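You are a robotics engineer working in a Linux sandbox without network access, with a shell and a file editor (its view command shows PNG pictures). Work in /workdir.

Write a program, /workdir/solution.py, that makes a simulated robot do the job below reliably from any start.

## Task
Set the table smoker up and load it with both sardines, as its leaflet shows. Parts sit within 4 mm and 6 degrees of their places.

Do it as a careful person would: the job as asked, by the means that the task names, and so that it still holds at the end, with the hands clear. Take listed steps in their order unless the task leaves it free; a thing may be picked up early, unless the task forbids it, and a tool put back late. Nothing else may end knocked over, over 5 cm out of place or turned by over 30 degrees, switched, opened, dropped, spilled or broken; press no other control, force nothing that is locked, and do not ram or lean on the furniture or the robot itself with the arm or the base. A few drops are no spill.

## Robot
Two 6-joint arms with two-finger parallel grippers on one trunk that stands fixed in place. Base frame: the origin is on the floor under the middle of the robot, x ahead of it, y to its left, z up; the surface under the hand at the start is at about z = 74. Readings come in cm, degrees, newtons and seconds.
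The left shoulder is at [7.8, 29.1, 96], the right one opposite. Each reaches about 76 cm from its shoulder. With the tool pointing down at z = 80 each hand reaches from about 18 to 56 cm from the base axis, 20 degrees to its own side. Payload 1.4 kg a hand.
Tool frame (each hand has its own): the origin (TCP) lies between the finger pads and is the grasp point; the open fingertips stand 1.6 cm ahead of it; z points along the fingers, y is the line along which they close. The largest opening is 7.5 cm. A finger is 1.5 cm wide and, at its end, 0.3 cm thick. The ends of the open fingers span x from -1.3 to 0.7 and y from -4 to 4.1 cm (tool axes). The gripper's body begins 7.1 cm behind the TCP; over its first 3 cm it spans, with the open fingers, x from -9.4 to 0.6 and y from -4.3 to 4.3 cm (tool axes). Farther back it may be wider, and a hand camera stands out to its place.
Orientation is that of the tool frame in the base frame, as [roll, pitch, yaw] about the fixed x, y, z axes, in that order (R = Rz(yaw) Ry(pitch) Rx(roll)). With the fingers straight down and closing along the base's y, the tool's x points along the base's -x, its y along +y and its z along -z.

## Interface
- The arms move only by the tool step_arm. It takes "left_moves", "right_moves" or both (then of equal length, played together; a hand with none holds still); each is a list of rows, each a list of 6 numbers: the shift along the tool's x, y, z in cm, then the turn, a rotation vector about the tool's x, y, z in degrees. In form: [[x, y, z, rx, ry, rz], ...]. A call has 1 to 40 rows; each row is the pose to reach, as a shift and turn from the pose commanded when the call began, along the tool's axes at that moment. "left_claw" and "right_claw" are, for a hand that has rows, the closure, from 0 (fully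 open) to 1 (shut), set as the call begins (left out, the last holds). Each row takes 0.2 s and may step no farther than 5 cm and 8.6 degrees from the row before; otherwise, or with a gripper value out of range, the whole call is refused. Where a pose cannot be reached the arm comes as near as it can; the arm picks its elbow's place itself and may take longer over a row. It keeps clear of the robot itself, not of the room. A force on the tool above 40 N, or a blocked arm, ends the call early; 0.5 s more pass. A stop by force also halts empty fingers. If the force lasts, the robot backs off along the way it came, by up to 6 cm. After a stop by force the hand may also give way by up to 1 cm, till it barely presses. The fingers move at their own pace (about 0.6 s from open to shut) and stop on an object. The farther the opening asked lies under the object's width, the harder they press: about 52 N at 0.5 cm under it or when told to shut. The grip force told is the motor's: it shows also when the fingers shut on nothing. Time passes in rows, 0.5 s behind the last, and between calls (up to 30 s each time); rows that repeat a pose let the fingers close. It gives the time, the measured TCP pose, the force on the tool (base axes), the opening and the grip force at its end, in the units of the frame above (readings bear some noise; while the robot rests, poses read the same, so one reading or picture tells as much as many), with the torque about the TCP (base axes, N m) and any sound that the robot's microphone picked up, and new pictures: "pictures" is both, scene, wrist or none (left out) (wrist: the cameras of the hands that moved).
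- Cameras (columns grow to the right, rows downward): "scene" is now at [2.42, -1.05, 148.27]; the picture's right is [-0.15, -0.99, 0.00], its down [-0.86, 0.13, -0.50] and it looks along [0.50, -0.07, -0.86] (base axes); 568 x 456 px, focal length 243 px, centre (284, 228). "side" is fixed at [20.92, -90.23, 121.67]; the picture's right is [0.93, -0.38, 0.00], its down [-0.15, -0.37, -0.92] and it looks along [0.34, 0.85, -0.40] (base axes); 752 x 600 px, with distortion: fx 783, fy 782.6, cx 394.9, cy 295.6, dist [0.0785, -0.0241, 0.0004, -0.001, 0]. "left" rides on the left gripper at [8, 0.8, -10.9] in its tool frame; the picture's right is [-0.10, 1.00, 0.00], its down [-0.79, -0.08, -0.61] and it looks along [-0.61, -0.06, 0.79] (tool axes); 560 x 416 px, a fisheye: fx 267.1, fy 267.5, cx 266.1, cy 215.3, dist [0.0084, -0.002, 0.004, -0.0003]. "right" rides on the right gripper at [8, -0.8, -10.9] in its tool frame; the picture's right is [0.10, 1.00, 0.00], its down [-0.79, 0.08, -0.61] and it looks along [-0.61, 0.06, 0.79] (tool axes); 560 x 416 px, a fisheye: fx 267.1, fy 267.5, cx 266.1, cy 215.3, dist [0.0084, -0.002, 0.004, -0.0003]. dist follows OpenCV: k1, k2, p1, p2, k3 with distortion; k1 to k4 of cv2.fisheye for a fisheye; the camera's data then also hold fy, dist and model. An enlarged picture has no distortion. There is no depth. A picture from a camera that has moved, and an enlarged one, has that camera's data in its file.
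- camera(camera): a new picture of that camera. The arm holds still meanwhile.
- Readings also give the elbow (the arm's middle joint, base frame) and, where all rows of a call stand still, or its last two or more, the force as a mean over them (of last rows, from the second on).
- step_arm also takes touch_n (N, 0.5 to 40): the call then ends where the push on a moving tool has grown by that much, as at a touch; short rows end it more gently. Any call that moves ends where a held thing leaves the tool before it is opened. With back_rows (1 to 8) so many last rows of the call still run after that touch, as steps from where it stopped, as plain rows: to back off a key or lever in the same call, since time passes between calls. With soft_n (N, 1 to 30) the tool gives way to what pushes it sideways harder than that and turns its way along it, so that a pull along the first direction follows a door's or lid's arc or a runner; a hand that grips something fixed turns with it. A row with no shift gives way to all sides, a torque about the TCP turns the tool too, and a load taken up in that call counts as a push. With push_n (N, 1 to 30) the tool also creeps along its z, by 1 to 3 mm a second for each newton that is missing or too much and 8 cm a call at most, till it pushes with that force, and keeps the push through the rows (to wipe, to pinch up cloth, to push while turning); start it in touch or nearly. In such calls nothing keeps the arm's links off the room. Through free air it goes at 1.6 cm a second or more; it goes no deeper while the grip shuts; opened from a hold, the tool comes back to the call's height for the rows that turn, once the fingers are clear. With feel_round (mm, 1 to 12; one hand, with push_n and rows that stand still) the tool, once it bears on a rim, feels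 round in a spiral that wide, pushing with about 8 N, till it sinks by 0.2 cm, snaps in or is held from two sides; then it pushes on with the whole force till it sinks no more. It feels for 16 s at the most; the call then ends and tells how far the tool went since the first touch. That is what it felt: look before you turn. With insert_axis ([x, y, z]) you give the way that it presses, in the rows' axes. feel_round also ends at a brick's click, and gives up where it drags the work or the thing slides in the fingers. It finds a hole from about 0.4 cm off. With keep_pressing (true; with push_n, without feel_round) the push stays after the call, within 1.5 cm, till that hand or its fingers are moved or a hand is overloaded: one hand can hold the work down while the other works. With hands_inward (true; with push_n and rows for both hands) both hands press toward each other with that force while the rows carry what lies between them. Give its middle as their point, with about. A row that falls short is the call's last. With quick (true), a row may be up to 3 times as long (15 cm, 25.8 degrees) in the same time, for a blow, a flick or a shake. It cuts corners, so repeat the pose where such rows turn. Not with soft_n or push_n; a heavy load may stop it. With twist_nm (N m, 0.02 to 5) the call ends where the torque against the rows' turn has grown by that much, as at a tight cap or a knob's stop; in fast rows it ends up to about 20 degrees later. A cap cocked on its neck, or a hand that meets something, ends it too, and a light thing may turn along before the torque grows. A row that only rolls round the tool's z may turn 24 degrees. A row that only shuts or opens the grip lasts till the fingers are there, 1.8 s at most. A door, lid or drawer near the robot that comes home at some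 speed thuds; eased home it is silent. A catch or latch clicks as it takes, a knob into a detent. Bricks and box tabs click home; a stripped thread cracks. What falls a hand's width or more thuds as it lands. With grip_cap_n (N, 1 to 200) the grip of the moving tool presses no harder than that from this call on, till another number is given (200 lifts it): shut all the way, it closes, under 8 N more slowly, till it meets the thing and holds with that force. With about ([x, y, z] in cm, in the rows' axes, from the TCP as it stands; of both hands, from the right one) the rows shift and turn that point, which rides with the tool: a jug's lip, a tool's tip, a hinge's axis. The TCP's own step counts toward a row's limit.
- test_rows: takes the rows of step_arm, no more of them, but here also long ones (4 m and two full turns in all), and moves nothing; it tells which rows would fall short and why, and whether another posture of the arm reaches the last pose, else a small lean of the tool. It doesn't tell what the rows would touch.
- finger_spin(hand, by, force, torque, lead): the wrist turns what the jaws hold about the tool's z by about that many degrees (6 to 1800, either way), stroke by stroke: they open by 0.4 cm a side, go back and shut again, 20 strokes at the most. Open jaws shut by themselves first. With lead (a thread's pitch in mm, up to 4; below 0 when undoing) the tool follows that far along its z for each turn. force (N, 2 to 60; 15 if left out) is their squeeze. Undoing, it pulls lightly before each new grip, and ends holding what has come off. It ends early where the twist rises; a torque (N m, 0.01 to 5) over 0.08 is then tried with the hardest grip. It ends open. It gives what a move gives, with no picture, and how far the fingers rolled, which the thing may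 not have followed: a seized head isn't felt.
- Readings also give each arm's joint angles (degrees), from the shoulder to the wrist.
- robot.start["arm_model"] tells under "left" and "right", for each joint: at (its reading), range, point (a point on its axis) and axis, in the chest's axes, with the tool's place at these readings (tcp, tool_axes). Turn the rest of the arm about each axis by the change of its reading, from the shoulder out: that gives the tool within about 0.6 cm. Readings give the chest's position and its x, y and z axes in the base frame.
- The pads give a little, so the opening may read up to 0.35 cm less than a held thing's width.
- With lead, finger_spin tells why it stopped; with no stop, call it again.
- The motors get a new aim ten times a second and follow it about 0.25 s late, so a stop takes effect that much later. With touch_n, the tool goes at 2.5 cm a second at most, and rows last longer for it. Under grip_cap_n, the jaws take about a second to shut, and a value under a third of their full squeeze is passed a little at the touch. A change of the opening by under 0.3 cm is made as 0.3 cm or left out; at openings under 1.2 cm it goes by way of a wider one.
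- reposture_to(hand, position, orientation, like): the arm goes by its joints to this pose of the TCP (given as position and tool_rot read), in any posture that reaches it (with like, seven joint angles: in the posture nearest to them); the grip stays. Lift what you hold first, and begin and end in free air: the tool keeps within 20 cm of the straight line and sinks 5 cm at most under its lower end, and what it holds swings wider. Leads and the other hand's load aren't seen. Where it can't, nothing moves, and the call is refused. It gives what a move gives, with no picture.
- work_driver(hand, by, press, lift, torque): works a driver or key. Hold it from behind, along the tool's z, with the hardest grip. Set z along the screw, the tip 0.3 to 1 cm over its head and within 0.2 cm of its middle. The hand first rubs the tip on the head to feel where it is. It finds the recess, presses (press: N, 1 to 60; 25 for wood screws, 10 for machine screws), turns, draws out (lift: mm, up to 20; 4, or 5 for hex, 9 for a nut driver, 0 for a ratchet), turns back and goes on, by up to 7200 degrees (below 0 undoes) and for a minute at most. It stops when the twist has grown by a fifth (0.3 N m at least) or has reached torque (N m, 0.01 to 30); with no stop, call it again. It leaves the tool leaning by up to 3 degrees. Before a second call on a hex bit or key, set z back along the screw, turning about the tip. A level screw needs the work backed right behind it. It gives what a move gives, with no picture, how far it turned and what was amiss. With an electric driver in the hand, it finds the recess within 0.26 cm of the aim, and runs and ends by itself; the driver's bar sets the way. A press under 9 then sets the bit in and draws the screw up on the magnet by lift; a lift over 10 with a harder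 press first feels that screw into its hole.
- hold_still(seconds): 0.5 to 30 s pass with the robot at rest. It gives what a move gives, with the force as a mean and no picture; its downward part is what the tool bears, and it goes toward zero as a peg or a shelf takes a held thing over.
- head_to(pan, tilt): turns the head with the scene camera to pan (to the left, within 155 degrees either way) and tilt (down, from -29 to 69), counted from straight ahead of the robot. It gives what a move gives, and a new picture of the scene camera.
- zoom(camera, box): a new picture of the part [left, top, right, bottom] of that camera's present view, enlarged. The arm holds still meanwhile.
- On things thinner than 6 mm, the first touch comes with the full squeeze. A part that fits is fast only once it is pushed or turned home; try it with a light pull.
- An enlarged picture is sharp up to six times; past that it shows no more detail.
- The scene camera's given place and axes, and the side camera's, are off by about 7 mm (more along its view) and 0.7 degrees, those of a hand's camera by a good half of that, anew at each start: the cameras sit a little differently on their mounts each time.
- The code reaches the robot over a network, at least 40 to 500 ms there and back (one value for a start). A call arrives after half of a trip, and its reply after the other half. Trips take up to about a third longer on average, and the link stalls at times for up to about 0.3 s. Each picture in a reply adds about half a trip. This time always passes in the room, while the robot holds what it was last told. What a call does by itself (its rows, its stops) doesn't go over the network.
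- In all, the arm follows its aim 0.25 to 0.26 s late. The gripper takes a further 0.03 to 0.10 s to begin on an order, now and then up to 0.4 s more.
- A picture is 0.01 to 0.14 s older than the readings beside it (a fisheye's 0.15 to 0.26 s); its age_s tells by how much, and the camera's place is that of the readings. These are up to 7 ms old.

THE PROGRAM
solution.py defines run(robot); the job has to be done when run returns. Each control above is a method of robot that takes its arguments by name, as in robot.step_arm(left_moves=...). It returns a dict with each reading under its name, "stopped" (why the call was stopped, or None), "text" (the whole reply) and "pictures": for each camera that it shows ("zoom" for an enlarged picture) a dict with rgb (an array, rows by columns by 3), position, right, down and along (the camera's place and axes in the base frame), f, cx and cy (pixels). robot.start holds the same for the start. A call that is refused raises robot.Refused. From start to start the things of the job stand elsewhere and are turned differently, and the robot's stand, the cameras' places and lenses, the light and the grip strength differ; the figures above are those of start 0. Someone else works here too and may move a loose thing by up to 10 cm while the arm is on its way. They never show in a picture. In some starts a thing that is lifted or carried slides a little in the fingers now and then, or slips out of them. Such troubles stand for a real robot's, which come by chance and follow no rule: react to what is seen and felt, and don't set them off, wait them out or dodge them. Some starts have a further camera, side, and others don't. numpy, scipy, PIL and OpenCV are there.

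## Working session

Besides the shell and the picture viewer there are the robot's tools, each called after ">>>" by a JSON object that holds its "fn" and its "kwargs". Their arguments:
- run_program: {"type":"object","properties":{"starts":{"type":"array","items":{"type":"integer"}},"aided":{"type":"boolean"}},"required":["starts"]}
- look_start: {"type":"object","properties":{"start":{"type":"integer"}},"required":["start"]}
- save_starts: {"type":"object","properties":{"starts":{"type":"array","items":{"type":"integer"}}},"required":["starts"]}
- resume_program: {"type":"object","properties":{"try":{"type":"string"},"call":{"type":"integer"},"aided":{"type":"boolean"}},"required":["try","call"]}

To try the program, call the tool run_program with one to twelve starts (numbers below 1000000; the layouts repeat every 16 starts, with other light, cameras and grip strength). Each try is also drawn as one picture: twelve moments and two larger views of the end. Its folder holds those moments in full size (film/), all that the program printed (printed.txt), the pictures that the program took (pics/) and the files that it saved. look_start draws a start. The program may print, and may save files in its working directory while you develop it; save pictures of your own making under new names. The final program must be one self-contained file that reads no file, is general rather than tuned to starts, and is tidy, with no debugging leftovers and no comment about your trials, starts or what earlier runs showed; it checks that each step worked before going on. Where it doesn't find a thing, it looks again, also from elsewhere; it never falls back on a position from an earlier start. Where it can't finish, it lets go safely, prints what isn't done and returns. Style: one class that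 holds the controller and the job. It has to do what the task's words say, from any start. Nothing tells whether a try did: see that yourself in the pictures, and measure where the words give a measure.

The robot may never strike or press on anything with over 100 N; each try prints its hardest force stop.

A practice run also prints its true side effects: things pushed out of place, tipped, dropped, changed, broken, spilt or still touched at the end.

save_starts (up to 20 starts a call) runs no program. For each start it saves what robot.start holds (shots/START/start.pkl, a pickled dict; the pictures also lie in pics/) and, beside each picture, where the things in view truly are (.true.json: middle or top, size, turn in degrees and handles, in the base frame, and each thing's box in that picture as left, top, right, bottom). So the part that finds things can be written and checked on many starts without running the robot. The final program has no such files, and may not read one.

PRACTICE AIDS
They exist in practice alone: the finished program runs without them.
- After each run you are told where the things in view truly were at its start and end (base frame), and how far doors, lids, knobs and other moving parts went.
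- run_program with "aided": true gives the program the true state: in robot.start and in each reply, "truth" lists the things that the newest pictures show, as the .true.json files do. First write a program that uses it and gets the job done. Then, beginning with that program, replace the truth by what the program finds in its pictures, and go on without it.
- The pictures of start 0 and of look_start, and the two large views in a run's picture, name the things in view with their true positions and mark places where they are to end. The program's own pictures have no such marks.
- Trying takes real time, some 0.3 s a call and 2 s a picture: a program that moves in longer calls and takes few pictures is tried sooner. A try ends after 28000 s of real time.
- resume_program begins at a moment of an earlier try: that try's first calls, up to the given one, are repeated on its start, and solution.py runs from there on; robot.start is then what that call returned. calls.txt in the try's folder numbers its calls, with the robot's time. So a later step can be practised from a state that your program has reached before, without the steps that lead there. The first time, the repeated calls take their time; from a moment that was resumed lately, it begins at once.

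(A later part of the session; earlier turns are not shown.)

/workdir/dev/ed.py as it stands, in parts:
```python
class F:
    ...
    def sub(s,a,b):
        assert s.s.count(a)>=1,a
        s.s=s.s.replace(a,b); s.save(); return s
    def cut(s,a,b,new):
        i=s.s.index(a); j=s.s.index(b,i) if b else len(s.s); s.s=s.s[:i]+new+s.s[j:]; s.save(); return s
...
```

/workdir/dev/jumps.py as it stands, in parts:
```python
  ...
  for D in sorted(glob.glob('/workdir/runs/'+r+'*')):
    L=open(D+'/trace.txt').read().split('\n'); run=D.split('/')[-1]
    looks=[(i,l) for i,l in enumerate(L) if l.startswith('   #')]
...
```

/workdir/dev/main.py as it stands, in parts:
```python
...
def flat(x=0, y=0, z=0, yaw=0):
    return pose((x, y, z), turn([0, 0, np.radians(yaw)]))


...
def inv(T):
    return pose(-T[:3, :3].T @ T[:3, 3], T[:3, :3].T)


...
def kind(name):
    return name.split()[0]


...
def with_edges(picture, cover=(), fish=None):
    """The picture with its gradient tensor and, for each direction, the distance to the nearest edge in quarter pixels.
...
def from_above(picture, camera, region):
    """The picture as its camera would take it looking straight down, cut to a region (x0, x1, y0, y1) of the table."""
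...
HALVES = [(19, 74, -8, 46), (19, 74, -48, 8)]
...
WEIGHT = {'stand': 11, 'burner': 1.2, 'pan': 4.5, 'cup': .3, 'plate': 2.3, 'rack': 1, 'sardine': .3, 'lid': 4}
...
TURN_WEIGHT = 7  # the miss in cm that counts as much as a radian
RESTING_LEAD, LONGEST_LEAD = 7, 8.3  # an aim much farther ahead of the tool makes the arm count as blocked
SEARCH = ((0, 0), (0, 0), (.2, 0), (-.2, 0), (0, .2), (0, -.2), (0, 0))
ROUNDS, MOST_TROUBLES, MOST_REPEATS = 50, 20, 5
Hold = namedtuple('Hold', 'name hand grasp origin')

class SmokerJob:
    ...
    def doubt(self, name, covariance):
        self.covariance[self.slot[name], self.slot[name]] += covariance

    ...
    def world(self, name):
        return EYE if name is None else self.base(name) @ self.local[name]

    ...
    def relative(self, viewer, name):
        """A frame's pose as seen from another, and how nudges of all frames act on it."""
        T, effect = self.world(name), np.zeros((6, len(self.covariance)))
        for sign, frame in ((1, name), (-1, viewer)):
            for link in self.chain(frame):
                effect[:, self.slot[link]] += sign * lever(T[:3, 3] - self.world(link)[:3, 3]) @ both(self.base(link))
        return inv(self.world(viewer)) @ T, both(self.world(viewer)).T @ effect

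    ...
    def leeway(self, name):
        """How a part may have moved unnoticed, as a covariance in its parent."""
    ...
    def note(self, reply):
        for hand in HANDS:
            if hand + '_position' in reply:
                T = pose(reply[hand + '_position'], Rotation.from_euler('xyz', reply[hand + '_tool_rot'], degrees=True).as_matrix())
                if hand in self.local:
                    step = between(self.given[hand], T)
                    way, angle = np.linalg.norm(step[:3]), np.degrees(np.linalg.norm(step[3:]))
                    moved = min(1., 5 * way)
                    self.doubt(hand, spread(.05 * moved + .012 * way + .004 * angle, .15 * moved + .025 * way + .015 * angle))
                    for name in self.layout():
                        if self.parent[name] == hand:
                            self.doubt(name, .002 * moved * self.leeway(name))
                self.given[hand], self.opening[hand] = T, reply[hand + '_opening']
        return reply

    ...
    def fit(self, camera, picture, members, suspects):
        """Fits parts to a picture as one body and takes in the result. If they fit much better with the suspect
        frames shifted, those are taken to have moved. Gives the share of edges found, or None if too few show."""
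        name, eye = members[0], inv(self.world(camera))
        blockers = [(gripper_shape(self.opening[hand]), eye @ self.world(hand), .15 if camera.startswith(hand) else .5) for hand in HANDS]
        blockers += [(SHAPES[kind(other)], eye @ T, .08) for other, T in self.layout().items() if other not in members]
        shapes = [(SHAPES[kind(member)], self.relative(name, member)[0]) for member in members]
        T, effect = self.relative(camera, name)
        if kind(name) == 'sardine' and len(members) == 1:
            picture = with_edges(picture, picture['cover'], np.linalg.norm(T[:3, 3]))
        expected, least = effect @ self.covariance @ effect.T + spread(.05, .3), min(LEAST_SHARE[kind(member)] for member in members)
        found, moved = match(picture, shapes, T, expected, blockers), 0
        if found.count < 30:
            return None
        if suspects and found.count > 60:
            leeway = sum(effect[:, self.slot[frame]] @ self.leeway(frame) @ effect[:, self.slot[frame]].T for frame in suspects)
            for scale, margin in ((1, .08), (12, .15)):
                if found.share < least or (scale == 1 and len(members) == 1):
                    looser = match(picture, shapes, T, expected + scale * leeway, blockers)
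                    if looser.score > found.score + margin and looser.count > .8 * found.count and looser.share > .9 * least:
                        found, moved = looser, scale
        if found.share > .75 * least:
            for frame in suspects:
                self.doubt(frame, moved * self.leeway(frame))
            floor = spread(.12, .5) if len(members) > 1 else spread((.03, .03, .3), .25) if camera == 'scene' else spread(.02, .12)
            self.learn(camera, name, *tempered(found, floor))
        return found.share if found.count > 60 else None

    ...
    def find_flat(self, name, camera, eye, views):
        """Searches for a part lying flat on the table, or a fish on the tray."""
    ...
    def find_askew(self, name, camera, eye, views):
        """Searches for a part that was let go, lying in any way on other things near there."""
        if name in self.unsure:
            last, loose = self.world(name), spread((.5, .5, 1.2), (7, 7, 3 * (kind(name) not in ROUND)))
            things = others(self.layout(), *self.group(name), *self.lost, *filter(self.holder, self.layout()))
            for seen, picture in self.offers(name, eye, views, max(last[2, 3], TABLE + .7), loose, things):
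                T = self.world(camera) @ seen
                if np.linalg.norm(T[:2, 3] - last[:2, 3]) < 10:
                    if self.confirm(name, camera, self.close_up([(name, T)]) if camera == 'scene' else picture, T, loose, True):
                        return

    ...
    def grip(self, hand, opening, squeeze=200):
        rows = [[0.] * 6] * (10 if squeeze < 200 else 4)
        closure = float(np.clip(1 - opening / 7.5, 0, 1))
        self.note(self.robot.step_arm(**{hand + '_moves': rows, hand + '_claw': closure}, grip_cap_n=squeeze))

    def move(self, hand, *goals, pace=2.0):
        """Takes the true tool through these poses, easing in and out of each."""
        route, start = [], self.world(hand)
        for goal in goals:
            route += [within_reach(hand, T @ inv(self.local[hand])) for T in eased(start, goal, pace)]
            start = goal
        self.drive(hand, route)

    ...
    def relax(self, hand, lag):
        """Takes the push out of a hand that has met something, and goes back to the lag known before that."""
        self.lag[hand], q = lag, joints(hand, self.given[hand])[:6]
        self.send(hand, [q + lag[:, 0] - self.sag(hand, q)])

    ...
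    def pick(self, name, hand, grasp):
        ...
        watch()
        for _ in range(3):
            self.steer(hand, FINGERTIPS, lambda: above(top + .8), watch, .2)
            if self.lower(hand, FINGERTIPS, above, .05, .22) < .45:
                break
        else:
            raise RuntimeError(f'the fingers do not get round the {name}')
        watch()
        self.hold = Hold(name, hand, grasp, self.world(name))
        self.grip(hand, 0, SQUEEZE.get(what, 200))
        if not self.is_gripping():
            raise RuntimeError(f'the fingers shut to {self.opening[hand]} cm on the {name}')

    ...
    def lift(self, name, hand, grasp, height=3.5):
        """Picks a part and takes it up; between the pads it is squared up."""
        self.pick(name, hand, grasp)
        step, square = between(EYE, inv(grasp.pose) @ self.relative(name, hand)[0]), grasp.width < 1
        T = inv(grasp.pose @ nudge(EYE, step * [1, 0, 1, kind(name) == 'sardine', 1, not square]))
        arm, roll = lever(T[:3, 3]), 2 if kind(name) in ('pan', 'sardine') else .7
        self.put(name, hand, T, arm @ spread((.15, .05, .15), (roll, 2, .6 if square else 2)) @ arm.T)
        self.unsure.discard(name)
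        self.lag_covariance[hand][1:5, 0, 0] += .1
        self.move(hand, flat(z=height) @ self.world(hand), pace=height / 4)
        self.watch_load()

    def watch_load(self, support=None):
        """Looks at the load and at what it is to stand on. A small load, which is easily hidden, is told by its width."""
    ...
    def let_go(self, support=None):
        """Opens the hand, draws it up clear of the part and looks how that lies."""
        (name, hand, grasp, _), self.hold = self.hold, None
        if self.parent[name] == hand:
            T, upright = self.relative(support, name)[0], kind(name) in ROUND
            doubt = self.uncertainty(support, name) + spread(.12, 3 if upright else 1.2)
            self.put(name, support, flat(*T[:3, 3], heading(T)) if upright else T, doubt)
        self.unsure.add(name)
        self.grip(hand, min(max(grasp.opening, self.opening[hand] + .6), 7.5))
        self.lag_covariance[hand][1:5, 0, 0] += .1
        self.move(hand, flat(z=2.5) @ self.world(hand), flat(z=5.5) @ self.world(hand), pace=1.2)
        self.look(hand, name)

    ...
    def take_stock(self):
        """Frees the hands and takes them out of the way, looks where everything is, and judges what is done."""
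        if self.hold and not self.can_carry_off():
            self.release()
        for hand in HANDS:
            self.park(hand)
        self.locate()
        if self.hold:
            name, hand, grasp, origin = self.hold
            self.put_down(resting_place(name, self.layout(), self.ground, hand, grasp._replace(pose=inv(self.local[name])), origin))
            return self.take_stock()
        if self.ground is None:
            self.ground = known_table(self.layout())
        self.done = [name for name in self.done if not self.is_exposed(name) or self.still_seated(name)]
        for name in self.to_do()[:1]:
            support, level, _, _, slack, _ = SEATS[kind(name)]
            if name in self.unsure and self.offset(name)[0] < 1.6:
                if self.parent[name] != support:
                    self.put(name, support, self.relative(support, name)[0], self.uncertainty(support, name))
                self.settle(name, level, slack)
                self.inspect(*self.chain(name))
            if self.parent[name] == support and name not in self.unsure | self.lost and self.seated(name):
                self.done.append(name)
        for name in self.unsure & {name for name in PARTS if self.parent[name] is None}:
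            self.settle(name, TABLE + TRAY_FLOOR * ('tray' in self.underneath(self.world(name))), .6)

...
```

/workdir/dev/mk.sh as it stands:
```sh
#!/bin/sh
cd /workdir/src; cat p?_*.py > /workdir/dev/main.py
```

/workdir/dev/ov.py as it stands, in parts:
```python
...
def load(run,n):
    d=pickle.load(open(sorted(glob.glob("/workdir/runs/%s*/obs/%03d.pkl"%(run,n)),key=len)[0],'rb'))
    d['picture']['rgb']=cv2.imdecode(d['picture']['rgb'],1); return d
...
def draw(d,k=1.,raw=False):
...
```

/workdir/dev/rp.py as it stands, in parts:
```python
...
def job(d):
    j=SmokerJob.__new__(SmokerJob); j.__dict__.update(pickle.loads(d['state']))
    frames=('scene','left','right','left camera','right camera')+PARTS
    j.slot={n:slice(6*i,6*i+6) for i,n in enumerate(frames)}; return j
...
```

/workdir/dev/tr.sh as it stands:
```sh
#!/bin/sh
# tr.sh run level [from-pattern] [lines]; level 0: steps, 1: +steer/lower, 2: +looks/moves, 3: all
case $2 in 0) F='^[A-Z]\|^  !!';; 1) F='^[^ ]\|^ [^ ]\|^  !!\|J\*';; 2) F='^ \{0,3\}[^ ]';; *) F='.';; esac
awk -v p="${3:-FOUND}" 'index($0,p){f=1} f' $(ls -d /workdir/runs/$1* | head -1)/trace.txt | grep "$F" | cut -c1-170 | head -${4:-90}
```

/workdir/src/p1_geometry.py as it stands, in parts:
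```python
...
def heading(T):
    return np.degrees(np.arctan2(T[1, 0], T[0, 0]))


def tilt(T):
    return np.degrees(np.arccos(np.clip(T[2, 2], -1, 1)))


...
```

```bash
cd /workdir; cp -r src src_bak7; cd dev; cat > /tmp/e1.py <<'E'
from ed import F
f=F(5)
f.sub("RESTING_LEAD, LONGEST_LEAD = 7, 8.3","RESTING_LEAD, LONGEST_LEAD = 7, 7.6")
f.sub("'name hand grasp origin')","'name hand grasp origin lag')")
f.sub("self.hold = Hold(name, hand, grasp, self.world(name))","self.hold = Hold(name, hand, grasp, self.world(name), self.lag[hand].copy())")
f.sub("name, hand, grasp, origin = self.hold\n","name, hand, grasp, origin, _ = self.hold\n")
f.sub("if looser.score > found.score + margin and looser.count > .8 * found.count and looser.share > .9 * least:",
      "if looser.score * min(1, looser.count / found.count) > found.score + margin and looser.share > .9 * least:")
f.sub("""        self.lag_covariance[hand][1:5, 0, 0] += .1
        self.move(hand, flat(z=height) @ self.world(hand), pace=height / 4)
        self.watch_load()
""","""        self.change_load(hand, name)
        self.move(hand, flat(z=height) @ self.world(hand), pace=height / 4)
        self.watch_load()

    def change_load(self, hand, name):
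        \"\"\"Notes that an arm bends differently as it takes up a part or is rid of it.\"\"\"
        self.lag_covariance[hand][1:5, 0, 0] += .1
        self.doubt(hand, min(WEIGHT[kind(name)] / 4, 1) * self.leeway(hand))
""")
f.cut('        """Opens the hand, draws it up','        if self.parent[name] == hand:\n            T, upright','''        """Takes all push out of the hand, opens it, draws it up clear of the part and looks how that lies.
        The lag that was learnt while dragging the stand is forgotten."""
        (name, hand, grasp, _, lag), self.hold = self.hold, None
''')
f.sub("""        self.grip(hand, min(max(grasp.opening, self.opening[hand] + .6), 7.5))
        self.lag_covariance[hand][1:5, 0, 0] += .1
""","""        try:
            self.relax(hand, lag if name == 'stand' else self.lag[hand])
        finally:
            self.grip(hand, min(max(grasp.opening, self.opening[hand] + .6), 7.5))
        self.change_load(hand, name)
""")
f.sub('''        """Searches for a part that was let go, lying in any way on other things near there."""
        if name in self.unsure:''','''        """Searches for a part that was let go or seated, lying in any way on other things near there."""
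        if name in self.unsure or self.parent.get(name):''')
E
cat ed.py; python3 /tmp/e1.py; sh mk.sh; grep -n "def let_go" -A22 main.py
```

```text
class F:
    def __init__(s,n): import glob; s.p=glob.glob('/workdir/src/p%d_*.py'%n)[0] if isinstance(n,int) else n; s.s=open(s.p).read()
    def sub(s,a,b):
        assert s.s.count(a)>=1,a
        s.s=s.s.replace(a,b); s.save(); return s
    def cut(s,a,b,new):
        i=s.s.index(a); j=s.s.index(b,i) if b else len(s.s); s.s=s.s[:i]+new+s.s[j:]; s.save(); return s
    def save(s): open(s.p,'w').write(s.s)
1463:    def let_go(self, support=None):
1464-        """Opens the hand, draws it up clear of the part and looks how that lies."""
1465-        (name, hand, grasp, _), self.hold = self.hold, None
1466-        if self.parent[name] == hand:
1467-            T, upright = self.relative(support, name)[0], kind(name) in ROUND
1468-            doubt = self.uncertainty(support, name) + spread(.12, 3 if upright else 1.2)
1469-            self.put(name, support, flat(*T[:3, 3], heading(T)) if upright else T, doubt)
1470-        self.unsure.add(name)
1471-        self.grip(hand, min(max(grasp.opening, self.opening[hand] + .6), 7.5))
1472-        self.lag_covariance[hand][1:5, 0, 0] += .1
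1473-        self.move(hand, flat(z=2.5) @ self.world(hand), flat(z=5.5) @ self.world(hand), pace=1.2)
1474-        self.look(hand, name)
1475-
1476-    def can_carry_off(self):
1477-        """Whether the load is held and nothing is in its way upward."""
1478-        name, hand = self.hold[:2]
1479-        swept = apply(self.world(name), SKELETON[kind(name)]) + np.arange(1, 9, .25)[:, None, None] * [0, 0, 1]
1480-        free = room(swept, others(self.layout(), *self.group(name))).min() > .15
1481-        return free and name != 'stand' and self.parent[name] == hand and self.is_gripping()
1482-
1483-    # ------------------------------------------------------------ the steps
1484-
1485-    def arrange(self):Traceback (most recent call last):
  File "/tmp/e1.py", line 1, in <module>
    from ed import F
ModuleNotFoundError: No module named 'ed'
```

```bash
cd /workdir/dev; cp /tmp/e1.py _e.py; python3 _e.py; sh mk.sh; grep -n "def let_go" -A19 main.py; grep -n "" ../runs/020_start59/calls.txt | sed -n 128,175p | tr '\n' ';' | cut -c1-1500
```

```text
1468:    def let_go(self, support=None):
1469-        """Takes all push out of the hand, opens it, draws it up clear of the part and looks how that lies.
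1470-        The lag that was learnt while dragging the stand is forgotten."""
1471-        (name, hand, grasp, _, lag), self.hold = self.hold, None
1472-        if self.parent[name] == hand:
1473-            T, upright = self.relative(support, name)[0], kind(name) in ROUND
1474-            doubt = self.uncertainty(support, name) + spread(.12, 3 if upright else 1.2)
1475-            self.put(name, support, flat(*T[:3, 3], heading(T)) if upright else T, doubt)
1476-        self.unsure.add(name)
1477-        try:
1478-            self.relax(hand, lag if name == 'stand' else self.lag[hand])
1479-        finally:
1480-            self.grip(hand, min(max(grasp.opening, self.opening[hand] + .6), 7.5))
1481-        self.change_load(hand, name)
1482-        self.move(hand, flat(z=2.5) @ self.world(hand), flat(z=5.5) @ self.world(hand), pace=1.2)
1483-        self.look(hand, name)
1484-
1485-    def can_carry_off(self):
1486-        """Whether the load is held and nothing is in its way upward."""
1487-        name, hand = self.hold[:2]
128:128 243.9 s step_arm;129:129 244.0 s camera;130:130 248.3 s step_arm;131:131 248.3 s camera;132:132 251.6 s step_arm;133:133 251.7 s camera;134:134 256.0 s step_arm;135:135 256.0 s camera;136:136 260.6 s step_arm;137:137 260.6 s camera;138:138 266.1 s step_arm;139:139 267.6 s step_arm;140:140 271.0 s step_arm;141:141 271.0 s camera;142:142 280.1 s step_arm;143:143 280.9 s reposture_to;144:144 281.0 s zoom;145:145 281.4 s zoom;146:146 281.8 s zoom;147:147 282.3 s zoom;148:148 282.8 s zoom;149:149 282.9 s zoom;150:150 287.2 s step_arm;151:151 287.3 s camera;152:152 290.9 s step_arm;153:153 291.0 s camera;154:154 296.2 s step_arm;155:155 297.0 s reposture_to;156:156 300.6 s step_arm;157:157 300.7 s camera;158:158 304.6 s step_arm;159:159 304.7 s camera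;160:160 310.1 s step_arm;161:161 310.8 s reposture_to;162:162 310.9 s zoom;163:163 311.4 s zoom;164:164 311.8 s zoom;165:165 312.4 s zoom;166:166 312.9 s zoom;167:167 313.0 s zoom;168:168 317.3 s step_arm;169:169 317.4 s camera;170:170 321.3 s step_arm;171:171 321.4 s camera;172:172 326.5 s step_arm;173:173 327.3 s reposture_to;174:174 331.1 s step_arm;175:175 331.1 s camera;
```

```bash
cd /workdir/dev; cat t_askew.py; cat wrapper.py; ls ../runs | head -50 | tr '\n' ' '
```

```text
from tracer import *
from ov import load
import time
j=SmokerJob.__new__(SmokerJob)
for k,v in pickle.loads(load('012_start2',222)['state']).items(): setattr(j,k,v)
frames=('scene','left','right','left camera','right camera')+PARTS
j.slot={n:slice(6*i,6*i+6) for i,n in enumerate(frames)}
j.lost={'lid'}; j.close_up=lambda parts:load('012_start2',222)['picture']
eye=j.world('scene'); pics=[load('012_start2',n)['picture'] for n in (220,221)]
views=[(with_edges(p),*from_above(p,eye,r),r) for p,r in zip(pics,HALVES)]
t=time.time(); j.find_flat('lid','scene',eye,views); print(j.lost,j.unsure,time.time()-t)
j.find_askew('lid','scene',eye,views); print(j.lost,j.unsure,time.time()-t)
T=j.relative('pan','lid')[0]; print(f(T[:3,3]),tilt(T),heading(T))
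import sys; sys.path.insert(0,'/workdir/dev')
from tracer import run
002_start0 003_start0 004_start0 005_start0 006_start0 007_start16 007_start17 007_start18 007_start19 007_start20 007_start21 007_start22 007_start23 007_start24 007_start25 007_start26 007_start27 008_start3 009_start1 009_start3 010_start1 010_start2 010_start3 010_start8 011_start0 012_start11 012_start2 013_start11 014_start4 014_start43 014_start5 014_start6 014_start7 014_start9 015_start43 016_start43 017_start10 017_start11 017_start12 017_start13 017_start14 017_start15 017_start4 017_start5 018_start11 018_start17 018_start18 018_start19 018_start24 018_start26 
```

```bash
cd /workdir/dev; cat > t_askew.py <<'E'
from tracer import *
from ov import load,draw
from rp import job
import time,main
R='020_start59'
j=job(load(R,72)); j.lost={'burner'}; j.close_up=lambda parts:load(R,72)['picture']
eye=j.world('scene'); pics=[load(R,n)['picture'] for n in (69,70)]
views=[(with_edges(p),*from_above(p,eye,r),r) for p,r in zip(pics,HALVES)]
o=j.offers
def offers(*a):
    r=o(*a); print([(f((eye@s)[:3,3],1),round(tilt(eye@s))) for s,p in r]); return r
j.offers=offers
print(j.world('burner')[:3,3])
t=time.time(); j.find_flat('burner','scene',eye,views); print(j.lost,j.unsure,time.time()-t)
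j.find_askew('burner','scene',eye,views); print(j.lost,j.unsure,time.time()-t)
T=j.relative('stand','burner')[0]; print(f(T[:3,3]),tilt(T),heading(T))
d=load(R,72); d['after']={n:inv(j.world('scene'))@j.world(n) for n in j.local}
cv2.imwrite('/workdir/v/a.png',np.hstack([draw(d,1.2,True),draw(d,1.2)])[...,::-1])
E
OMP_NUM_THREADS=1 python3 t_askew.py
```

```text
[58.35 -8.76 74.64]
[('[59.2 -9.1 73.9]', 0), ('[58.4 -8.9 74.5]', 0)]
{'burner'} {'stand'} 0.43470287322998047
[('[59.1 -8.4 74.5]', 12), ('[57.8 -8.3 76.0]', 11)]
set() {'stand', 'burner'} 1.229419469833374
[.65 -.23 .47] 11.551005075447105 -49.72353606404771
```

View /workdir/v/a.png

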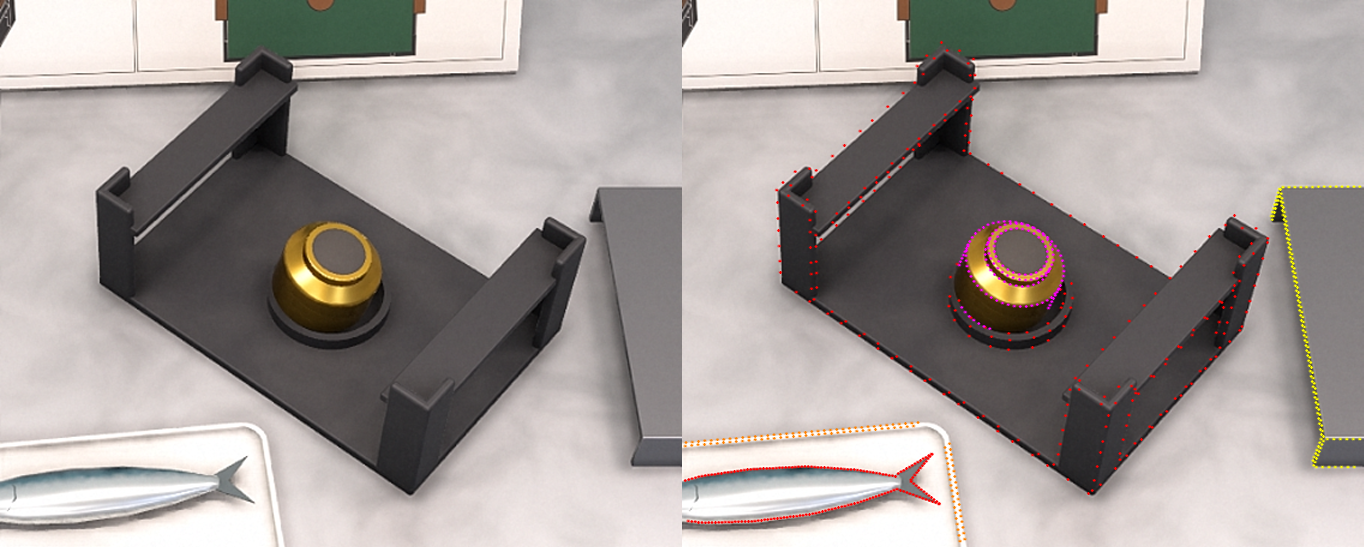

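>>> {"fn": "run_program", "kwargs": {"starts": [59,38,75,57,58,91], "aided": true}}

```text
start 59: the program ran to its end; ended at 1366 s after 875 calls; force stops 0; side effects: none; picture: runs/021_start59/film.png
truly, at the start (base frame, cm): smoker stand middle [62.3, -0.5, 77.7], turned -87.0 degrees; spirit burner middle [46.4, -11.7, 75.8], turned -91.0 degrees; smoke pan middle [54.7, 23.9, 77.9], turned -93.0 degrees; wood chip cup middle [37.2, -12.9, 75.0], turned -75.0 degrees; drip plate middle [61.6, -24.4, 75.7], turned -89.0 degrees; wire rack middle [39.7, -28.7, 75.5], turned -82.0 degrees; sardine middle [42.1, 1.9, 75.2], turned -84.0 degrees; sardine middle [47.6, 2.4, 75.2], turned -84.0 degrees; smoker lid middle [38.5, 22.5, 75.9], turned -83.0 degrees; sardine tray middle [44.8, 2.2, 74.4], turned -84.0 degrees; wall clamp middle [42.4, -48.3, 76.5], turned 0.0 degrees
truly, at the end (base frame, cm): smoker stand middle [55.0, -14.2, 77.7], turned -171.0 degrees; spirit burner middle [55.0, -14.3, 76.4], turned -111.0 degrees; smoke pan middle [55.1, -14.1, 84.1], turned 9.0 degrees; wood chip cup middle [55.1, -14.1, 81.6], turned -65.0 degrees; drip plate middle [55.0, -14.1, 82.3], turned 10.0 degrees; wire rack middle [55.3, -14.2, 85.7], turned 9.0 degrees; sardine middle [55.4, -17.0, 85.4], turned 8.0 degrees; sardine middle [54.7, -11.5, 85.4], turned 9.0 degrees; smoker lid middle [55.2, -14.2, 89.2], turned -171.0 degrees; wall clamp middle [42.4, -48.3, 76.5], turned 0.0 degrees; end wall middle [47.2, -49.0, 78.5], turned -90.0 degrees; wall clamp middle [42.4, -58.7, 76.5], turned 0.0 degrees; end wall middle [47.2, -58.0, 78.5], turned -90.0 degrees; long wall middle [52.0, -53.5, 78.5], turned -90.0 degrees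; draining rack middle [49.6, -53.5, 75.0], turned -90.0 degrees; long wall middle [56.8, -53.5, 78.5], turned -90.0 degrees
done 8 looks 352 real 1497 [(136, 'put plate'), (209, 'left  17 (left hand): arm was blocked; command'), (331, 'put pan'), (476, 'left hand does not get where it should'), (491, 'put pan'), (1024, 'put sardine 1'), (1185, 'put sardine 2'), (1362, 'The smoker is set up and loaded.')]

start 38: the program ran to its end; ended at 944 s after 548 calls; force stops 0; side effects: none; picture: runs/021_start38/film.png
truly, at the start (base frame, cm): smoker stand middle [53.9, 6.4, 77.7], turned -98.0 degrees; spirit burner middle [38.7, -7.0, 75.8], turned -95.0 degrees; smoke pan middle [56.7, 30.1, 77.9], turned -78.0 degrees; wood chip cup middle [29.2, -7.0, 75.0], turned -117.0 degrees; drip plate middle [54.6, -24.3, 75.7], turned 42.0 degrees; wire rack middle [35.5, -24.5, 75.5], turned -84.0 degrees; sardine middle [31.8, 8.2, 75.2], turned -85.0 degrees; sardine middle [37.4, 8.7, 75.2], turned -85.0 degrees; smoker lid middle [34.0, 30.2, 75.9], turned 90.0 degrees; sardine tray middle [34.6, 8.5, 74.4], turned -85.0 degrees; wall clamp middle [37.4, -43.3, 76.5], turned 0.0 degrees; end wall middle [42.2, -44.0, 78.5], turned -90.0 degrees
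truly, at the end (base frame, cm): smoker stand middle [48.1, -3.2, 77.7], turned -113.0 degrees; spirit burner middle [48.1, -3.3, 76.4], turned -109.0 degrees; smoke pan middle [48.1, -3.3, 84.1], turned -113.0 degrees; wood chip cup middle [48.1, -3.4, 81.6], turned 159.0 degrees; drip plate middle [47.9, -3.3, 82.3], turned 67.0 degrees; wire rack middle [48.0, -3.2, 85.7], turned -113.0 degrees; sardine middle [45.6, -2.3, 85.4], turned -113.0 degrees; sardine middle [50.7, -4.5, 85.4], turned -113.0 degrees; smoker lid middle [48.0, -3.4, 89.2], turned 67.0 degrees; wall clamp middle [37.4, -43.3, 76.5], turned 0.0 degrees; end wall middle [42.2, -44.0, 78.5], turned -90.0 degrees; wall clamp middle [37.4, -53.7, 76.5], turned 0.0 degrees; end wall middle [42.2, -53.0, 78.5], turned -90.0 degrees; long wall middle [47.0, -48.5, 78.5], turned -90.0 degrees; draining rack middle [44.6, -48.5, 75.0], turned -90.0 degrees; long wall middle [51.8, -48.5, 78.5], turned -90.0 degrees
done 8 looks 235 real 1015 [(31, 'burner is not where it was'), (146, 'left  4 (left hand): held thing left tool; com'), (939, 'The smoker is set up and loaded.')]

start 75: the program ran to its end; ended at 1301 s after 841 calls; force stops 0; side effects: none; picture: runs/021_start75/film.png
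truly, at the start (base frame, cm): smoker stand middle [62.3, -0.5, 77.7], turned -87.0 degrees; spirit burner middle [46.4, -11.7, 75.8], turned -91.0 degrees; smoke pan middle [54.7, 23.9, 77.9], turned -93.0 degrees; wood chip cup middle [37.2, -12.9, 75.0], turned -75.0 degrees; drip plate middle [61.6, -24.4, 75.7], turned -89.0 degrees; wire rack middle [39.7, -28.8, 75.5], turned -82.0 degrees; sardine middle [42.1, 1.9, 75.2], turned -84.0 degrees; sardine middle [47.6, 2.4, 75.2], turned -84.0 degrees; smoker lid middle [38.5, 22.5, 75.9], turned -83.0 degrees; wall clamp middle [42.4, -48.3, 76.5], turned 0.0 degrees; end wall middle [47.2, -49.0, 78.5], turned -90.0 degrees; wall clamp middle [42.4, -58.7, 76.5], turned 0.0 degrees; end wall middle [47.2, -58.0, 78.5], turned -90.0 degrees; sardine tray middle [44.8, 2.2, 74.4], turned -84.0 degrees; long wall middle [52.0, -53.5, 78.5], turned -90.0 degrees; draining rack middle [49.6, -53.5, 75.0], turned -90.0 degrees
truly, at the end (base frame, cm): smoker stand middle [56.3, -15.1, 77.7], turned 177.0 degrees; spirit burner middle [56.2, -15.1, 76.4], turned 95.0 degrees; smoke pan middle [56.4, -15.1, 84.1], turned -3.0 degrees; wood chip cup middle [56.4, -15.2, 81.6], turned 178.0 degrees; drip plate middle [56.5, -15.1, 82.3], turned 178.0 degrees; wire rack middle [56.5, -15.2, 85.7], turned -2.0 degrees; sardine middle [56.2, -17.9, 85.4], turned 177.0 degrees; sardine middle [56.6, -12.5, 85.4], turned 178.0 degrees; smoker lid middle [56.5, -15.1, 89.2], turned 177.0 degrees; wall clamp middle [42.4, -48.3, 76.5], turned 0.0 degrees; end wall middle [47.2, -49.0, 78.5], turned -90.0 degrees; wall clamp middle [42.4, -58.7, 76.5], turned 0.0 degrees; end wall middle [47.2, -58.0, 78.5], turned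 -90.0 degrees; long wall middle [52.0, -53.5, 78.5], turned -90.0 degrees; draining rack middle [49.6, -53.5, 75.0], turned -90.0 degrees; long wall middle [56.8, -53.5, 78.5], turned -90.0 degrees
done 8 looks 332 real 1400 [(42, 'right  7 (right hand): held thing left tool; c'), (182, 'put plate'), (249, 'left  17 (left hand): arm was blocked; command'), (380, 'put pan'), (704, 'reseat pan'), (1130, 'put sardine 2'), (1298, 'The smoker is set up and loaded.')]

start 57: the program ran to its end; ended at 320 s after 160 calls; force stops 0; side effects: none; picture: runs/021_start57/film.png
truly, at the start (base frame, cm): smoker stand middle [58.1, 1.2, 77.7], turned 97.0 degrees; spirit burner middle [45.1, -7.8, 75.8], turned -102.0 degrees; smoke pan middle [58.0, 28.6, 77.9], turned -94.0 degrees; wood chip cup middle [36.2, -7.9, 75.0], turned 71.0 degrees; drip plate middle [59.9, -22.4, 75.7], turned -3.0 degrees; wire rack middle [42.8, -24.7, 75.5], turned -85.0 degrees; sardine middle [37.6, 5.9, 75.2], turned -84.0 degrees; sardine middle [43.2, 6.4, 75.2], turned -84.0 degrees; smoker lid middle [39.8, 29.5, 75.9], turned -173.0 degrees; wall clamp middle [42.4, -43.3, 76.5], turned 0.0 degrees; end wall middle [47.2, -44.0, 78.5], turned -90.0 degrees; wall clamp middle [42.4, -53.7, 76.5], turned 0.0 degrees; sardine tray middle [40.4, 6.2, 74.4], turned -84.0 degrees; end wall middle [47.2, -53.0, 78.5], turned -90.0 degrees; long wall middle [52.0, -48.5, 78.5], turned -90.0 degrees; draining rack middle [49.6, -48.5, 75.0], turned -90.0 degrees
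truly, at the end (base frame, cm): smoker stand middle [53.1, -6.7, 77.7], turned 49.0 degrees; spirit burner middle [53.8, -6.9, 77.0], turned -101.0 degrees; smoke pan middle [58.0, 28.6, 77.9], turned -94.0 degrees; wood chip cup middle [36.2, -7.9, 75.0], turned 71.0 degrees; drip plate middle [59.9, -22.9, 75.7], turned 0.0 degrees; wire rack middle [42.8, -24.7, 75.5], turned -85.0 degrees; sardine middle [37.6, 5.9, 75.2], turned -84.0 degrees; sardine middle [43.2, 6.4, 75.2], turned -84.0 degrees; smoker lid middle [39.8, 29.5, 75.9], turned -173.0 degrees; wall clamp middle [42.4, -43.3, 76.5], turned 0.0 degrees; end wall middle [47.2, -44.0, 78.5], turned -90.0 degrees; wall clamp middle [42.4, -53.7, 76.5], turned 0.0 degrees; end wall middle [47.2, -53.0, 78.5], turned -90.0 degrees; long wall middle [52.0, -48.5, 78.5], turned -90.0 degrees; draining rack middle [49.6, -48.5, 75.0], turned -90.0 degrees; long wall middle [56.8, -48.5, 78.5], turned -90.0 degrees
done 0 looks 79 real 358 [(130, 'left  20 (left hand): held thing left tool; co'), (231, 'burner is not where it was'), (250, 'burner is not where it was'), (274, 'burner is not where it was'), (293, 'burner is not where it was'), (312, 'burner is not where it was'), (320, 'Not done: burner, pan, cup, plate, rack, sardi')]

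start 58: the program ran to its end; ended at 235 s after 134 calls; force stops 0; side effects: none; picture: runs/021_start58/film.png
truly, at the start (base frame, cm): smoker stand middle [59.7, -6.7, 77.7], turned -91.0 degrees; spirit burner middle [46.1, -17.8, 75.8], turned -91.0 degrees; smoke pan middle [59.8, 18.3, 77.9], turned -78.0 degrees; wood chip cup middle [37.5, -17.5, 75.0], turned -79.0 degrees; drip plate middle [57.5, -34.7, 75.7], turned -44.0 degrees; wire rack middle [38.7, -30.8, 75.5], turned -88.0 degrees; sardine middle [36.4, -2.8, 75.2], turned -95.0 degrees; sardine middle [42.0, -3.3, 75.2], turned -95.0 degrees; smoker lid middle [41.8, 17.8, 75.9], turned -104.0 degrees; sardine tray middle [39.2, -3.1, 74.4], turned -95.0 degrees
truly, at the end (base frame, cm): smoker stand middle [59.7, -6.7, 77.7], turned -91.0 degrees; spirit burner middle [48.9, -11.9, 76.5], turned 106.0 degrees; smoke pan middle [59.8, 18.3, 77.9], turned -78.0 degrees; wood chip cup middle [37.5, -17.5, 75.0], turned -79.0 degrees; drip plate middle [57.5, -34.7, 75.7], turned -44.0 degrees; wire rack middle [38.7, -30.8, 75.5], turned -88.0 degrees; sardine middle [36.4, -2.8, 75.2], turned -95.0 degrees; sardine middle [42.0, -3.3, 75.2], turned -95.0 degrees; smoker lid middle [41.8, 17.8, 75.9], turned -104.0 degrees; wall clamp middle [42.4, -53.3, 76.5], turned 0.0 degrees; end wall middle [47.2, -54.0, 78.5], turned -90.0 degrees; wall clamp middle [42.4, -63.7, 76.5], turned 0.0 degrees; end wall middle [47.2, -63.0, 78.5], turned -90.0 degrees; long wall middle [52.0, -58.5, 78.5], turned -90.0 degrees; draining rack middle [49.6, -58.5, 75.0], turned -90.0 degrees; long wall middle [56.8, -58.5, 78.5], turned -90.0 degrees
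done 0 looks 60 real 280 [(53, 'right  7 (right hand): held thing left tool; c'), (92, 'not found: burner'), (125, 'not found: burner'), (159, 'not found: burner'), (194, 'not found: burner'), (228, 'not found: burner'), (234, 'Not done: burner, pan, cup, plate, rack, sardi')]

start 91: the program ran to its end; ended at 1707 s after 835 calls; force stops 0; side effects: none; picture: runs/021_start91/film.png
truly, at the start (base frame, cm): smoker stand middle [62.3, -0.5, 77.7], turned -87.0 degrees; spirit burner middle [46.4, -11.7, 75.8], turned -91.0 degrees; smoke pan middle [54.7, 23.9, 77.9], turned -93.0 degrees; wood chip cup middle [37.2, -12.9, 75.0], turned -75.0 degrees; drip plate middle [61.6, -24.4, 75.7], turned -89.0 degrees; wire rack middle [39.7, -28.7, 75.5], turned -82.0 degrees; sardine middle [42.1, 1.9, 75.2], turned -84.0 degrees; sardine middle [47.6, 2.4, 75.2], turned -84.0 degrees; smoker lid middle [38.5, 22.5, 75.9], turned -83.0 degrees; wall clamp middle [42.4, -48.3, 76.5], turned 0.0 degrees; end wall middle [47.2, -49.0, 78.5], turned -90.0 degrees; wall clamp middle [42.4, -58.7, 76.5], turned 0.0 degrees; end wall middle [47.2, -58.0, 78.5], turned -90.0 degrees; long wall middle [52.0, -53.5, 78.5], turned -90.0 degrees; draining rack middle [49.6, -53.5, 75.0], turned -90.0 degrees; long wall middle [56.8, -53.5, 78.5], turned -90.0 degrees
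truly, at the end (base frame, cm): smoker stand middle [52.7, -13.3, 77.7], turned -171.0 degrees; spirit burner middle [52.6, -13.2, 76.4], turned -112.0 degrees; smoke pan middle [52.8, -13.3, 84.1], turned 9.0 degrees; wood chip cup middle [52.8, -13.2, 81.6], turned -170.0 degrees; drip plate middle [52.8, -13.1, 82.3], turned -171.0 degrees; wire rack middle [52.8, -13.4, 85.7], turned 9.0 degrees; sardine middle [52.2, -10.6, 85.4], turned 11.0 degrees; sardine middle [53.1, -16.0, 85.4], turned 9.0 degrees; smoker lid middle [52.8, -13.4, 89.2], turned -172.0 degrees; wall clamp middle [42.4, -48.3, 76.5], turned 0.0 degrees; end wall middle [47.2, -49.0, 78.5], turned -90.0 degrees; wall clamp middle [42.4, -58.7, 76.5], turned 0.0 degrees; end wall middle [47.2, -58.0, 78.5], turned -90.0 degrees; long wall middle [52.0, -53.5, 78.5], turned -90.0 degrees; draining rack middle [49.6, -53.5, 75.0], turned -90.0 degrees; long wall middle [56.8, -53.5, 78.5], turned -90.0 degrees
done 8 looks 324 real 1650 [(164, 'put plate'), (398, 'put pan'), (517, 'left hand does not get where it should'), (534, 'put pan'), (1270, 'put sardine 1'), (1446, 'put sardine 2'), (1699, 'The smoker is set up and loaded.')]
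```

```bash
cd /workdir; sh dev/tr.sh 021_start58 2 "PICK" 34; echo; sh dev/tr.sh 021_start57 2 "PICK stand" 120 | grep -v "^  move\|steer\|lower" | head -90
```

```text
PICK burner right lean 30 [0.0 0.0 1.8] side 120 t=4
  move r 22 dq [40.1 31.4 -11.2 -25.1 -29.7 98.8] qerr [0.1 0.2 -0.2 0.3 0.1 0.4] err [-.02 .09 -.03] F [1 -1 3]
  grip right 7.2 -> 7.19 0.0
   #11 r bur*90 [.28 -.38 .43][-0.1 2.8 -4.8] 
  move r 9 dq [0.4 8.1 -1.0 -6.2 -0.2 -4.7] qerr [-0.0 0.0 -0.2 -0.2 -0.1 -0.2] err [.18 .04 .08] F [-7 -3 2]
   #12 r bur*82 [.02 .10 .02][0.0 0.2 0.1] 
   #13 r bur*80 [-.04 -.00 -.00][0.1 -0.1 0.0] 
 steer right 2 [-.19 -.12] side 0.23 z[.08 .09]
 lower right 0.1 6 [.01 -.00] side 0.02 z[-.23 -.18] F [-4 -3 2]
   #14 r bur*78 [.03 .03 .01][-0.0 -0.0 0.1] 
  grip right 0.0 -> 4.84 53.8
  move r 9 dq [-0.0 -4.0 -1.9 5.9 0.0 -0.0] qerr [-0.1 -0.2 0.7 0.0 -0.0 -0.1] err [-.32 -.26 -.12] F [-1 -0 -4]
   #15 r bur*71 [.03 .04 .11][-0.5 -0.3 0.6] 
SEAT burner far [59.1 -6.9 74.6] strain 0.1
DROP burner from 83.7 [45.1 -18.5 74.1]
TROUBLE the right hand was stopped: stopped in row 7 (right hand): the held thing left the tool; t
 relax right
  grip right 6.2 -> 6.18 0.1
  move r 12 dq [-0.0 -2.5 -8.8 11.3 0.0 -0.0] qerr [-0.1 0.4 -0.4 0.4 0.1 -0.2] err [-.02 -.06 -.14] F [-0 -1 -3]
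   #16 r bur*13 [-.13 -.08 .12][-0.0 0.1 -0.1] 
  move r 18 dq [-38.3 -32.9 30.7 3.4 29.4 -97.9] qerr [-0.1 -1.0 0.2 -0.3 -0.1 -0.2] err [-.00 -.08 .29] F [1 1 -3]
   #17 s   
   #18 s bur 6  
   #19 s bur*7 [.00 .00 .00][0.0 0.0 0.0] 
   #20 s bur*31 [.00 -.00 .00][-0.0 -0.0 0.0] 
  move l 15 dq [-32.2 22.2 -27.6 4.7 -0.5 -31.9] qerr [0.0 0.8 -0.2 0.6 -0.3 -0.2] err [-.19 -.02 -.34] F [-6 2 -4]
   #21 l bur 2  
  move l 11 dq [-0.8 3.9 -6.3 -24.3 3.8 2.0] qerr [0.1 0.1 0.1 -0.6 0.3 0.1] err [.23 .09 -.08] F [-5 2 -2]
   #22 l   
  move l 19 dq [33.7 -29.9 34.2 16.6 -8.8 32.0] qerr [-0.3 -1.1 0.1 0.4 0.5 -0.5] err [-.22 -.11 .38] F [4 1 1]
  move r 15 dq [33.9 24.3 -29.5 6.1 0.1 29.2] qerr [-0.1 -0.0 0.2 0.0 0.4 0.2] err [-.10 .02 -.06] F [-7 -3 -2]
   #23 r bur 5  
  move r 11 dq [-0.6 13.8 -22.0 -10.2 -5.4 -1.4] qerr [0.1 0.4 -1.2 0.6 -0.4 -0.1] err [.15 .02 .25] F [-8 -3 -3]
   #24 r bur 2  

PICK stand left lean 40 [0.0 0.0 0.9] side -173 t=87
  grip left 7.5 -> 7.5 0.1
   #30 l sta*82 [-.60 -.03 .08][-0.6 -0.4 -1.2] 
   #31 l sta*85 [-.09 .07 -.02][0.0 -0.1 -0.0] 
   #32 l sta*86 [-.01 -.01 .03][0.0 -0.0 0.0] 
   #33 l sta*81 [.08 .01 .03][-0.1 0.0 0.0] 
  grip left 0.0 -> 6.17 50.0
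   #34 l sta*80 pla 35 [.01 .00 .01][-0.1 -0.0 0.1] 
   #35 l staJ*55 [-.07 -.24 .69][2.7 8.5 -5.8] 
DROP stand from 79.5 [56.8 -6.4 75.7]
TROUBLE the left hand was stopped: stopped in row 20 (left hand): the held thing left the tool; th
 relax left
  grip left 7.5 -> 7.5 0.1
   #36 l staJ*82 [4.58 -1.84 -2.85][8.0 16.3 4.0] 
   #37 s   
   #38 s   
   #39 s staJ*86 [.06 .50 -.03][-0.2 0.1 -0.9] 
   #40 s sar2*82 [.00 .00 -.00][0.0 -0.0 -0.0] 
PICK stand right lean 35 [0.0 0.0 0.9] side 179 t=146
  grip right 7.5 -> 7.5 0.0
   #41 r sta*87 [1.95 -.13 1.01][-0.0 1.4 0.2] 
   #42 r bur 31 sta*85 [.11 .08 .02][-0.0 0.1 -0.0] 
   #43 r bur 31 sta*88 [-.07 -.02 -.03][0.0 -0.1 -0.1] 
   #44 r bur 30 sta*87 [.01 .00 .04][-0.2 -0.1 0.1] 
  grip right 0.0 -> 6.17 50.3
   #45 r bur 35 sta*86 pla 20 [.03 .02 .01][-0.2 -0.0 -0.0] 
   #46 r bur 28 sta*82 pla 23 [-.00 -.03 -.00][0.6 0.6 -0.6] 
   #47 r bur 31 staJ*84 pla 0 [.01 -.09 .09][-3.0 1.3 -0.7] 
   #48 r bur 30 staJ*87 rac 18 pla 0 [.04 -.13 .05][2.6 2.3 0.4] 
 relax right
  grip right 7.5 -> 7.47 0.1
   #49 r bur 41 sta*79 [-.21 -.26 -.27][1.4 0.1 -0.4] 
ARRANGED [56.2 -1.7] 89 -> [52.1 -7.5] 49
   #50 s   
   #51 s   
   #52 s bur 31 staJ*84 [.39 .00 .30][0.4 0.9 -0.3] 
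   #53 s plaJ*92 [.43 .03 -.02][-0.0 -1.7 -2.5] 
   #54 s burJ*65 sta*86 [.15 -.55 .43][0.0 -0.1 0.0] err[.08 .06 -.61]-0.0
   #55 s sar2*83 [.00 .00 -.00][0.0 -0.0 -0.0] 
UNSEATED burner [.70 .02 .11 .00] true [0.3 -0.7 0.6 0.0 18.0] err[.08 .06 -.61 -.00]
   #56 s bur*68 sta*86 [-.00 -.01 .03][0.0 -0.1 0.0] err[.09 .06 -.61]-0.0
UNSEATED burner [.71 .02 .10 .00] true [0.3 -0.7 0.6 0.0 18.0] err[.09 .06 -.61 -.00]
UNSEATED burner [.71 .02 .10 .00] true [0.3 -0.7 0.6 0.0 18.0] err[.09 .06 -.61 -.00]
PICK burner right lean 20 [0.0 0.0 1.8] side -161 t=214
  grip right 7.2 -> 7.47 0.0
   #57 r bur*50 [-.39 .64 .74][-0.1 0.7 0.2] 
   #58 r bur*42 [-.27 .13 .01][0.0 0.1 0.3] 
TROUBLE the burner is not where it was
   #59 s   
   #60 s   
   #61 s bur*69 sta*84 [-.00 -.00 .00][0.0 -0.0 -0.0] err[.07 .07 -.61]-0.0
   #62 s sar2*82 [.00 .00 -.00][0.0 -0.0 -0.0] 
UNSEATED burner [.70 .01 .08 .00] true [0.3 -0.7 0.6 0.0 18.0] err[.07 .07 -.61 -.00]
PICK burner right lean 20 [0.0 0.0 1.8] side -117 t=239
  grip right 7.2 -> 7.47 0.1
   #63 r bur*41 [-.90 .10 .33][-0.3 0.1 -0.6] 
TROUBLE the burner is not where it was
   #64 s   
   #65 s   
   #66 s bur*68 sta*85 [-.00 -.00 .00][0.0 -0.0 -0.0] err[.07 .07 -.61]-0.0
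   #67 s sar2*83 [.00 .00 -.00][0.0 -0.0 -0.0] 
UNSEATED burner [.70 .01 .07 .00] true [0.3 -0.7 0.6 0.0 18.0] err[.07 .07 -.61 -.00]
PICK burner right lean 25 [0.0 0.0 1.8] side 154 t=259
  grip right 7.2 -> 7.47 0.0
   #68 r bur*54 [1.75 -.73 -1.19][0.8 -0.3 0.2] 
   #69 r bur*43 [-.02 .07 -.07][-0.1 0.2 0.2] 
TROUBLE the burner is not where it was
   #70 s   
   #71 s   
   #72 s bur*66 sta*84 [-.00 -.00 .00][0.0 -0.0 -0.0] err[.07 .06 -.61]-0.0
   #73 s sar2*83 [.00 .00 -.00][0.0 -0.0 -0.0] 
UNSEATED burner [.71 .01 .05 .00] true [0.3 -0.7 0.6 0.0 18.0] err[.07 .06 -.61 -.00]
PICK burner right lean 20 [0.0 0.0 1.8] side -131 t=282
  grip right 7.2 -> 7.47 0.2
   #74 r bur*45 [-1.26 .62 1.19][-0.8 0.1 -0.1] 
TROUBLE the burner is not where it was
   #75 s   
   #76 s   
   #77 s bur*66 sta*85 [-.00 -.00 -.00][0.0 -0.0 -0.0] err[.07 .06 -.61]-0.0
   #78 s sar2*83 [-.00 .00 -.00][0.0 -0.0 -0.0] 
UNSEATED burner [.71 .01 .04 .00] true [0.3 -0.7 0.6 0.0 18.0] err[.07 .06 -.61 -.00]
PICK burner right lean 25 [0.0 0.0 1.8] side -101 t=301
  grip right 7.2 -> 7.47 0.1
   #79 r bur*32 [-.74 -.15 .01][-0.2 -0.2 -0.1] 
TROUBLE the burner is not where it was
TROUBLE Not done: burner, pan, cup, plate, rack, sardine 1, sardine 2, lid
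END
```

```bash
cd /workdir; grep -H "^DROP\|not in the hand\|fingers shut" runs/01[2-9]*/trace.txt runs/02*/trace.txt | sed 's/runs\///; s/\/trace.txt//' | cut -c1-90; ls -d runs/01[2-9]* runs/02* | wc -l
```

```text
014_start4:TROUBLE the cup is not in the hand as it was
014_start4:TROUBLE the sardine 1 is not in the hand as it was
014_start4:TROUBLE the sardine 2 is not in the hand as it was
014_start4:DROP sardine 2 from 88.7 [36.8 -19.2 73.3]
014_start43:TROUBLE the sardine 1 is not in the hand as it was
014_start5:DROP plate from 85.4 [50.9 -24.6 74.2]
014_start7:DROP stand from 79.9 [61.2 -6.7 75.7]
014_start7:DROP stand from 80.4 [59.1 -8.6 75.6]
014_start7:TROUBLE the cup is not in the hand as it was
014_start7:DROP plate from 86.6 [55.6 -39.0 74.4]
014_start7:TROUBLE the sardine 1 is not in the hand as it was
014_start7:TROUBLE the sardine 2 is not in the hand as it was
014_start7:TROUBLE the fingers shut to 1.98 cm on the sardine 2
017_start12:TROUBLE the stand is not in the hand as it was
017_start14:DROP cup from 88.9 [33.2 -21.6 74.1]
017_start14:DROP lid from 78.9 [36.0 18.9 74.7]
018_start18:DROP stand from 81.7 [46.8 -3.2 76.1]
018_start18:DROP pan from 78.3 [44.7 23.4 74.1]
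019_start29:DROP rack from 89.0 [36.8 -24.1 74.0]
019_start29:DROP rack from 82.9 [37.0 -24.1 74.1]
019_start31:DROP cup from 77.4 [31.4 -11.6 74.0]
019_start31:DROP cup from 81.0 [44.6 -6.0 81.0]
019_start34:DROP pan from 78.3 [45.3 23.5 74.1]
019_start35:DROP cup from 81.0 [47.5 5.4 81.0]
020_start38:DROP rack from 77.9 [35.1 -24.2 73.9]
020_start39:DROP stand from 81.8 [62.1 -16.5 77.0]
020_start39:DROP stand from 80.8 [61.3 -19.7 75.6]
020_start39:DROP plate from 78.0 [56.5 -37.9 74.2]
020_start41:TROUBLE the lid is not in the hand as it was
020_start59:DROP burner from 82.6 [44.5 -12.1 74.0]
021_start38:DROP stand from 79.7 [56.2 5.3 75.3]
021_start57:DROP stand from 79.5 [56.8 -6.4 75.7]
021_start58:DROP burner from 83.7 [45.1 -18.5 74.1]
021_start75:DROP burner from 77.2 [46.8 -12.1 74.0]
49
```

```bash
cd /workdir/dev; OMP_NUM_THREADS=1 python3 ov.py 021_start58 a.png c3 k0.9 15r 16r 20r 18r 23r 24r
```

```text
(no output)
```

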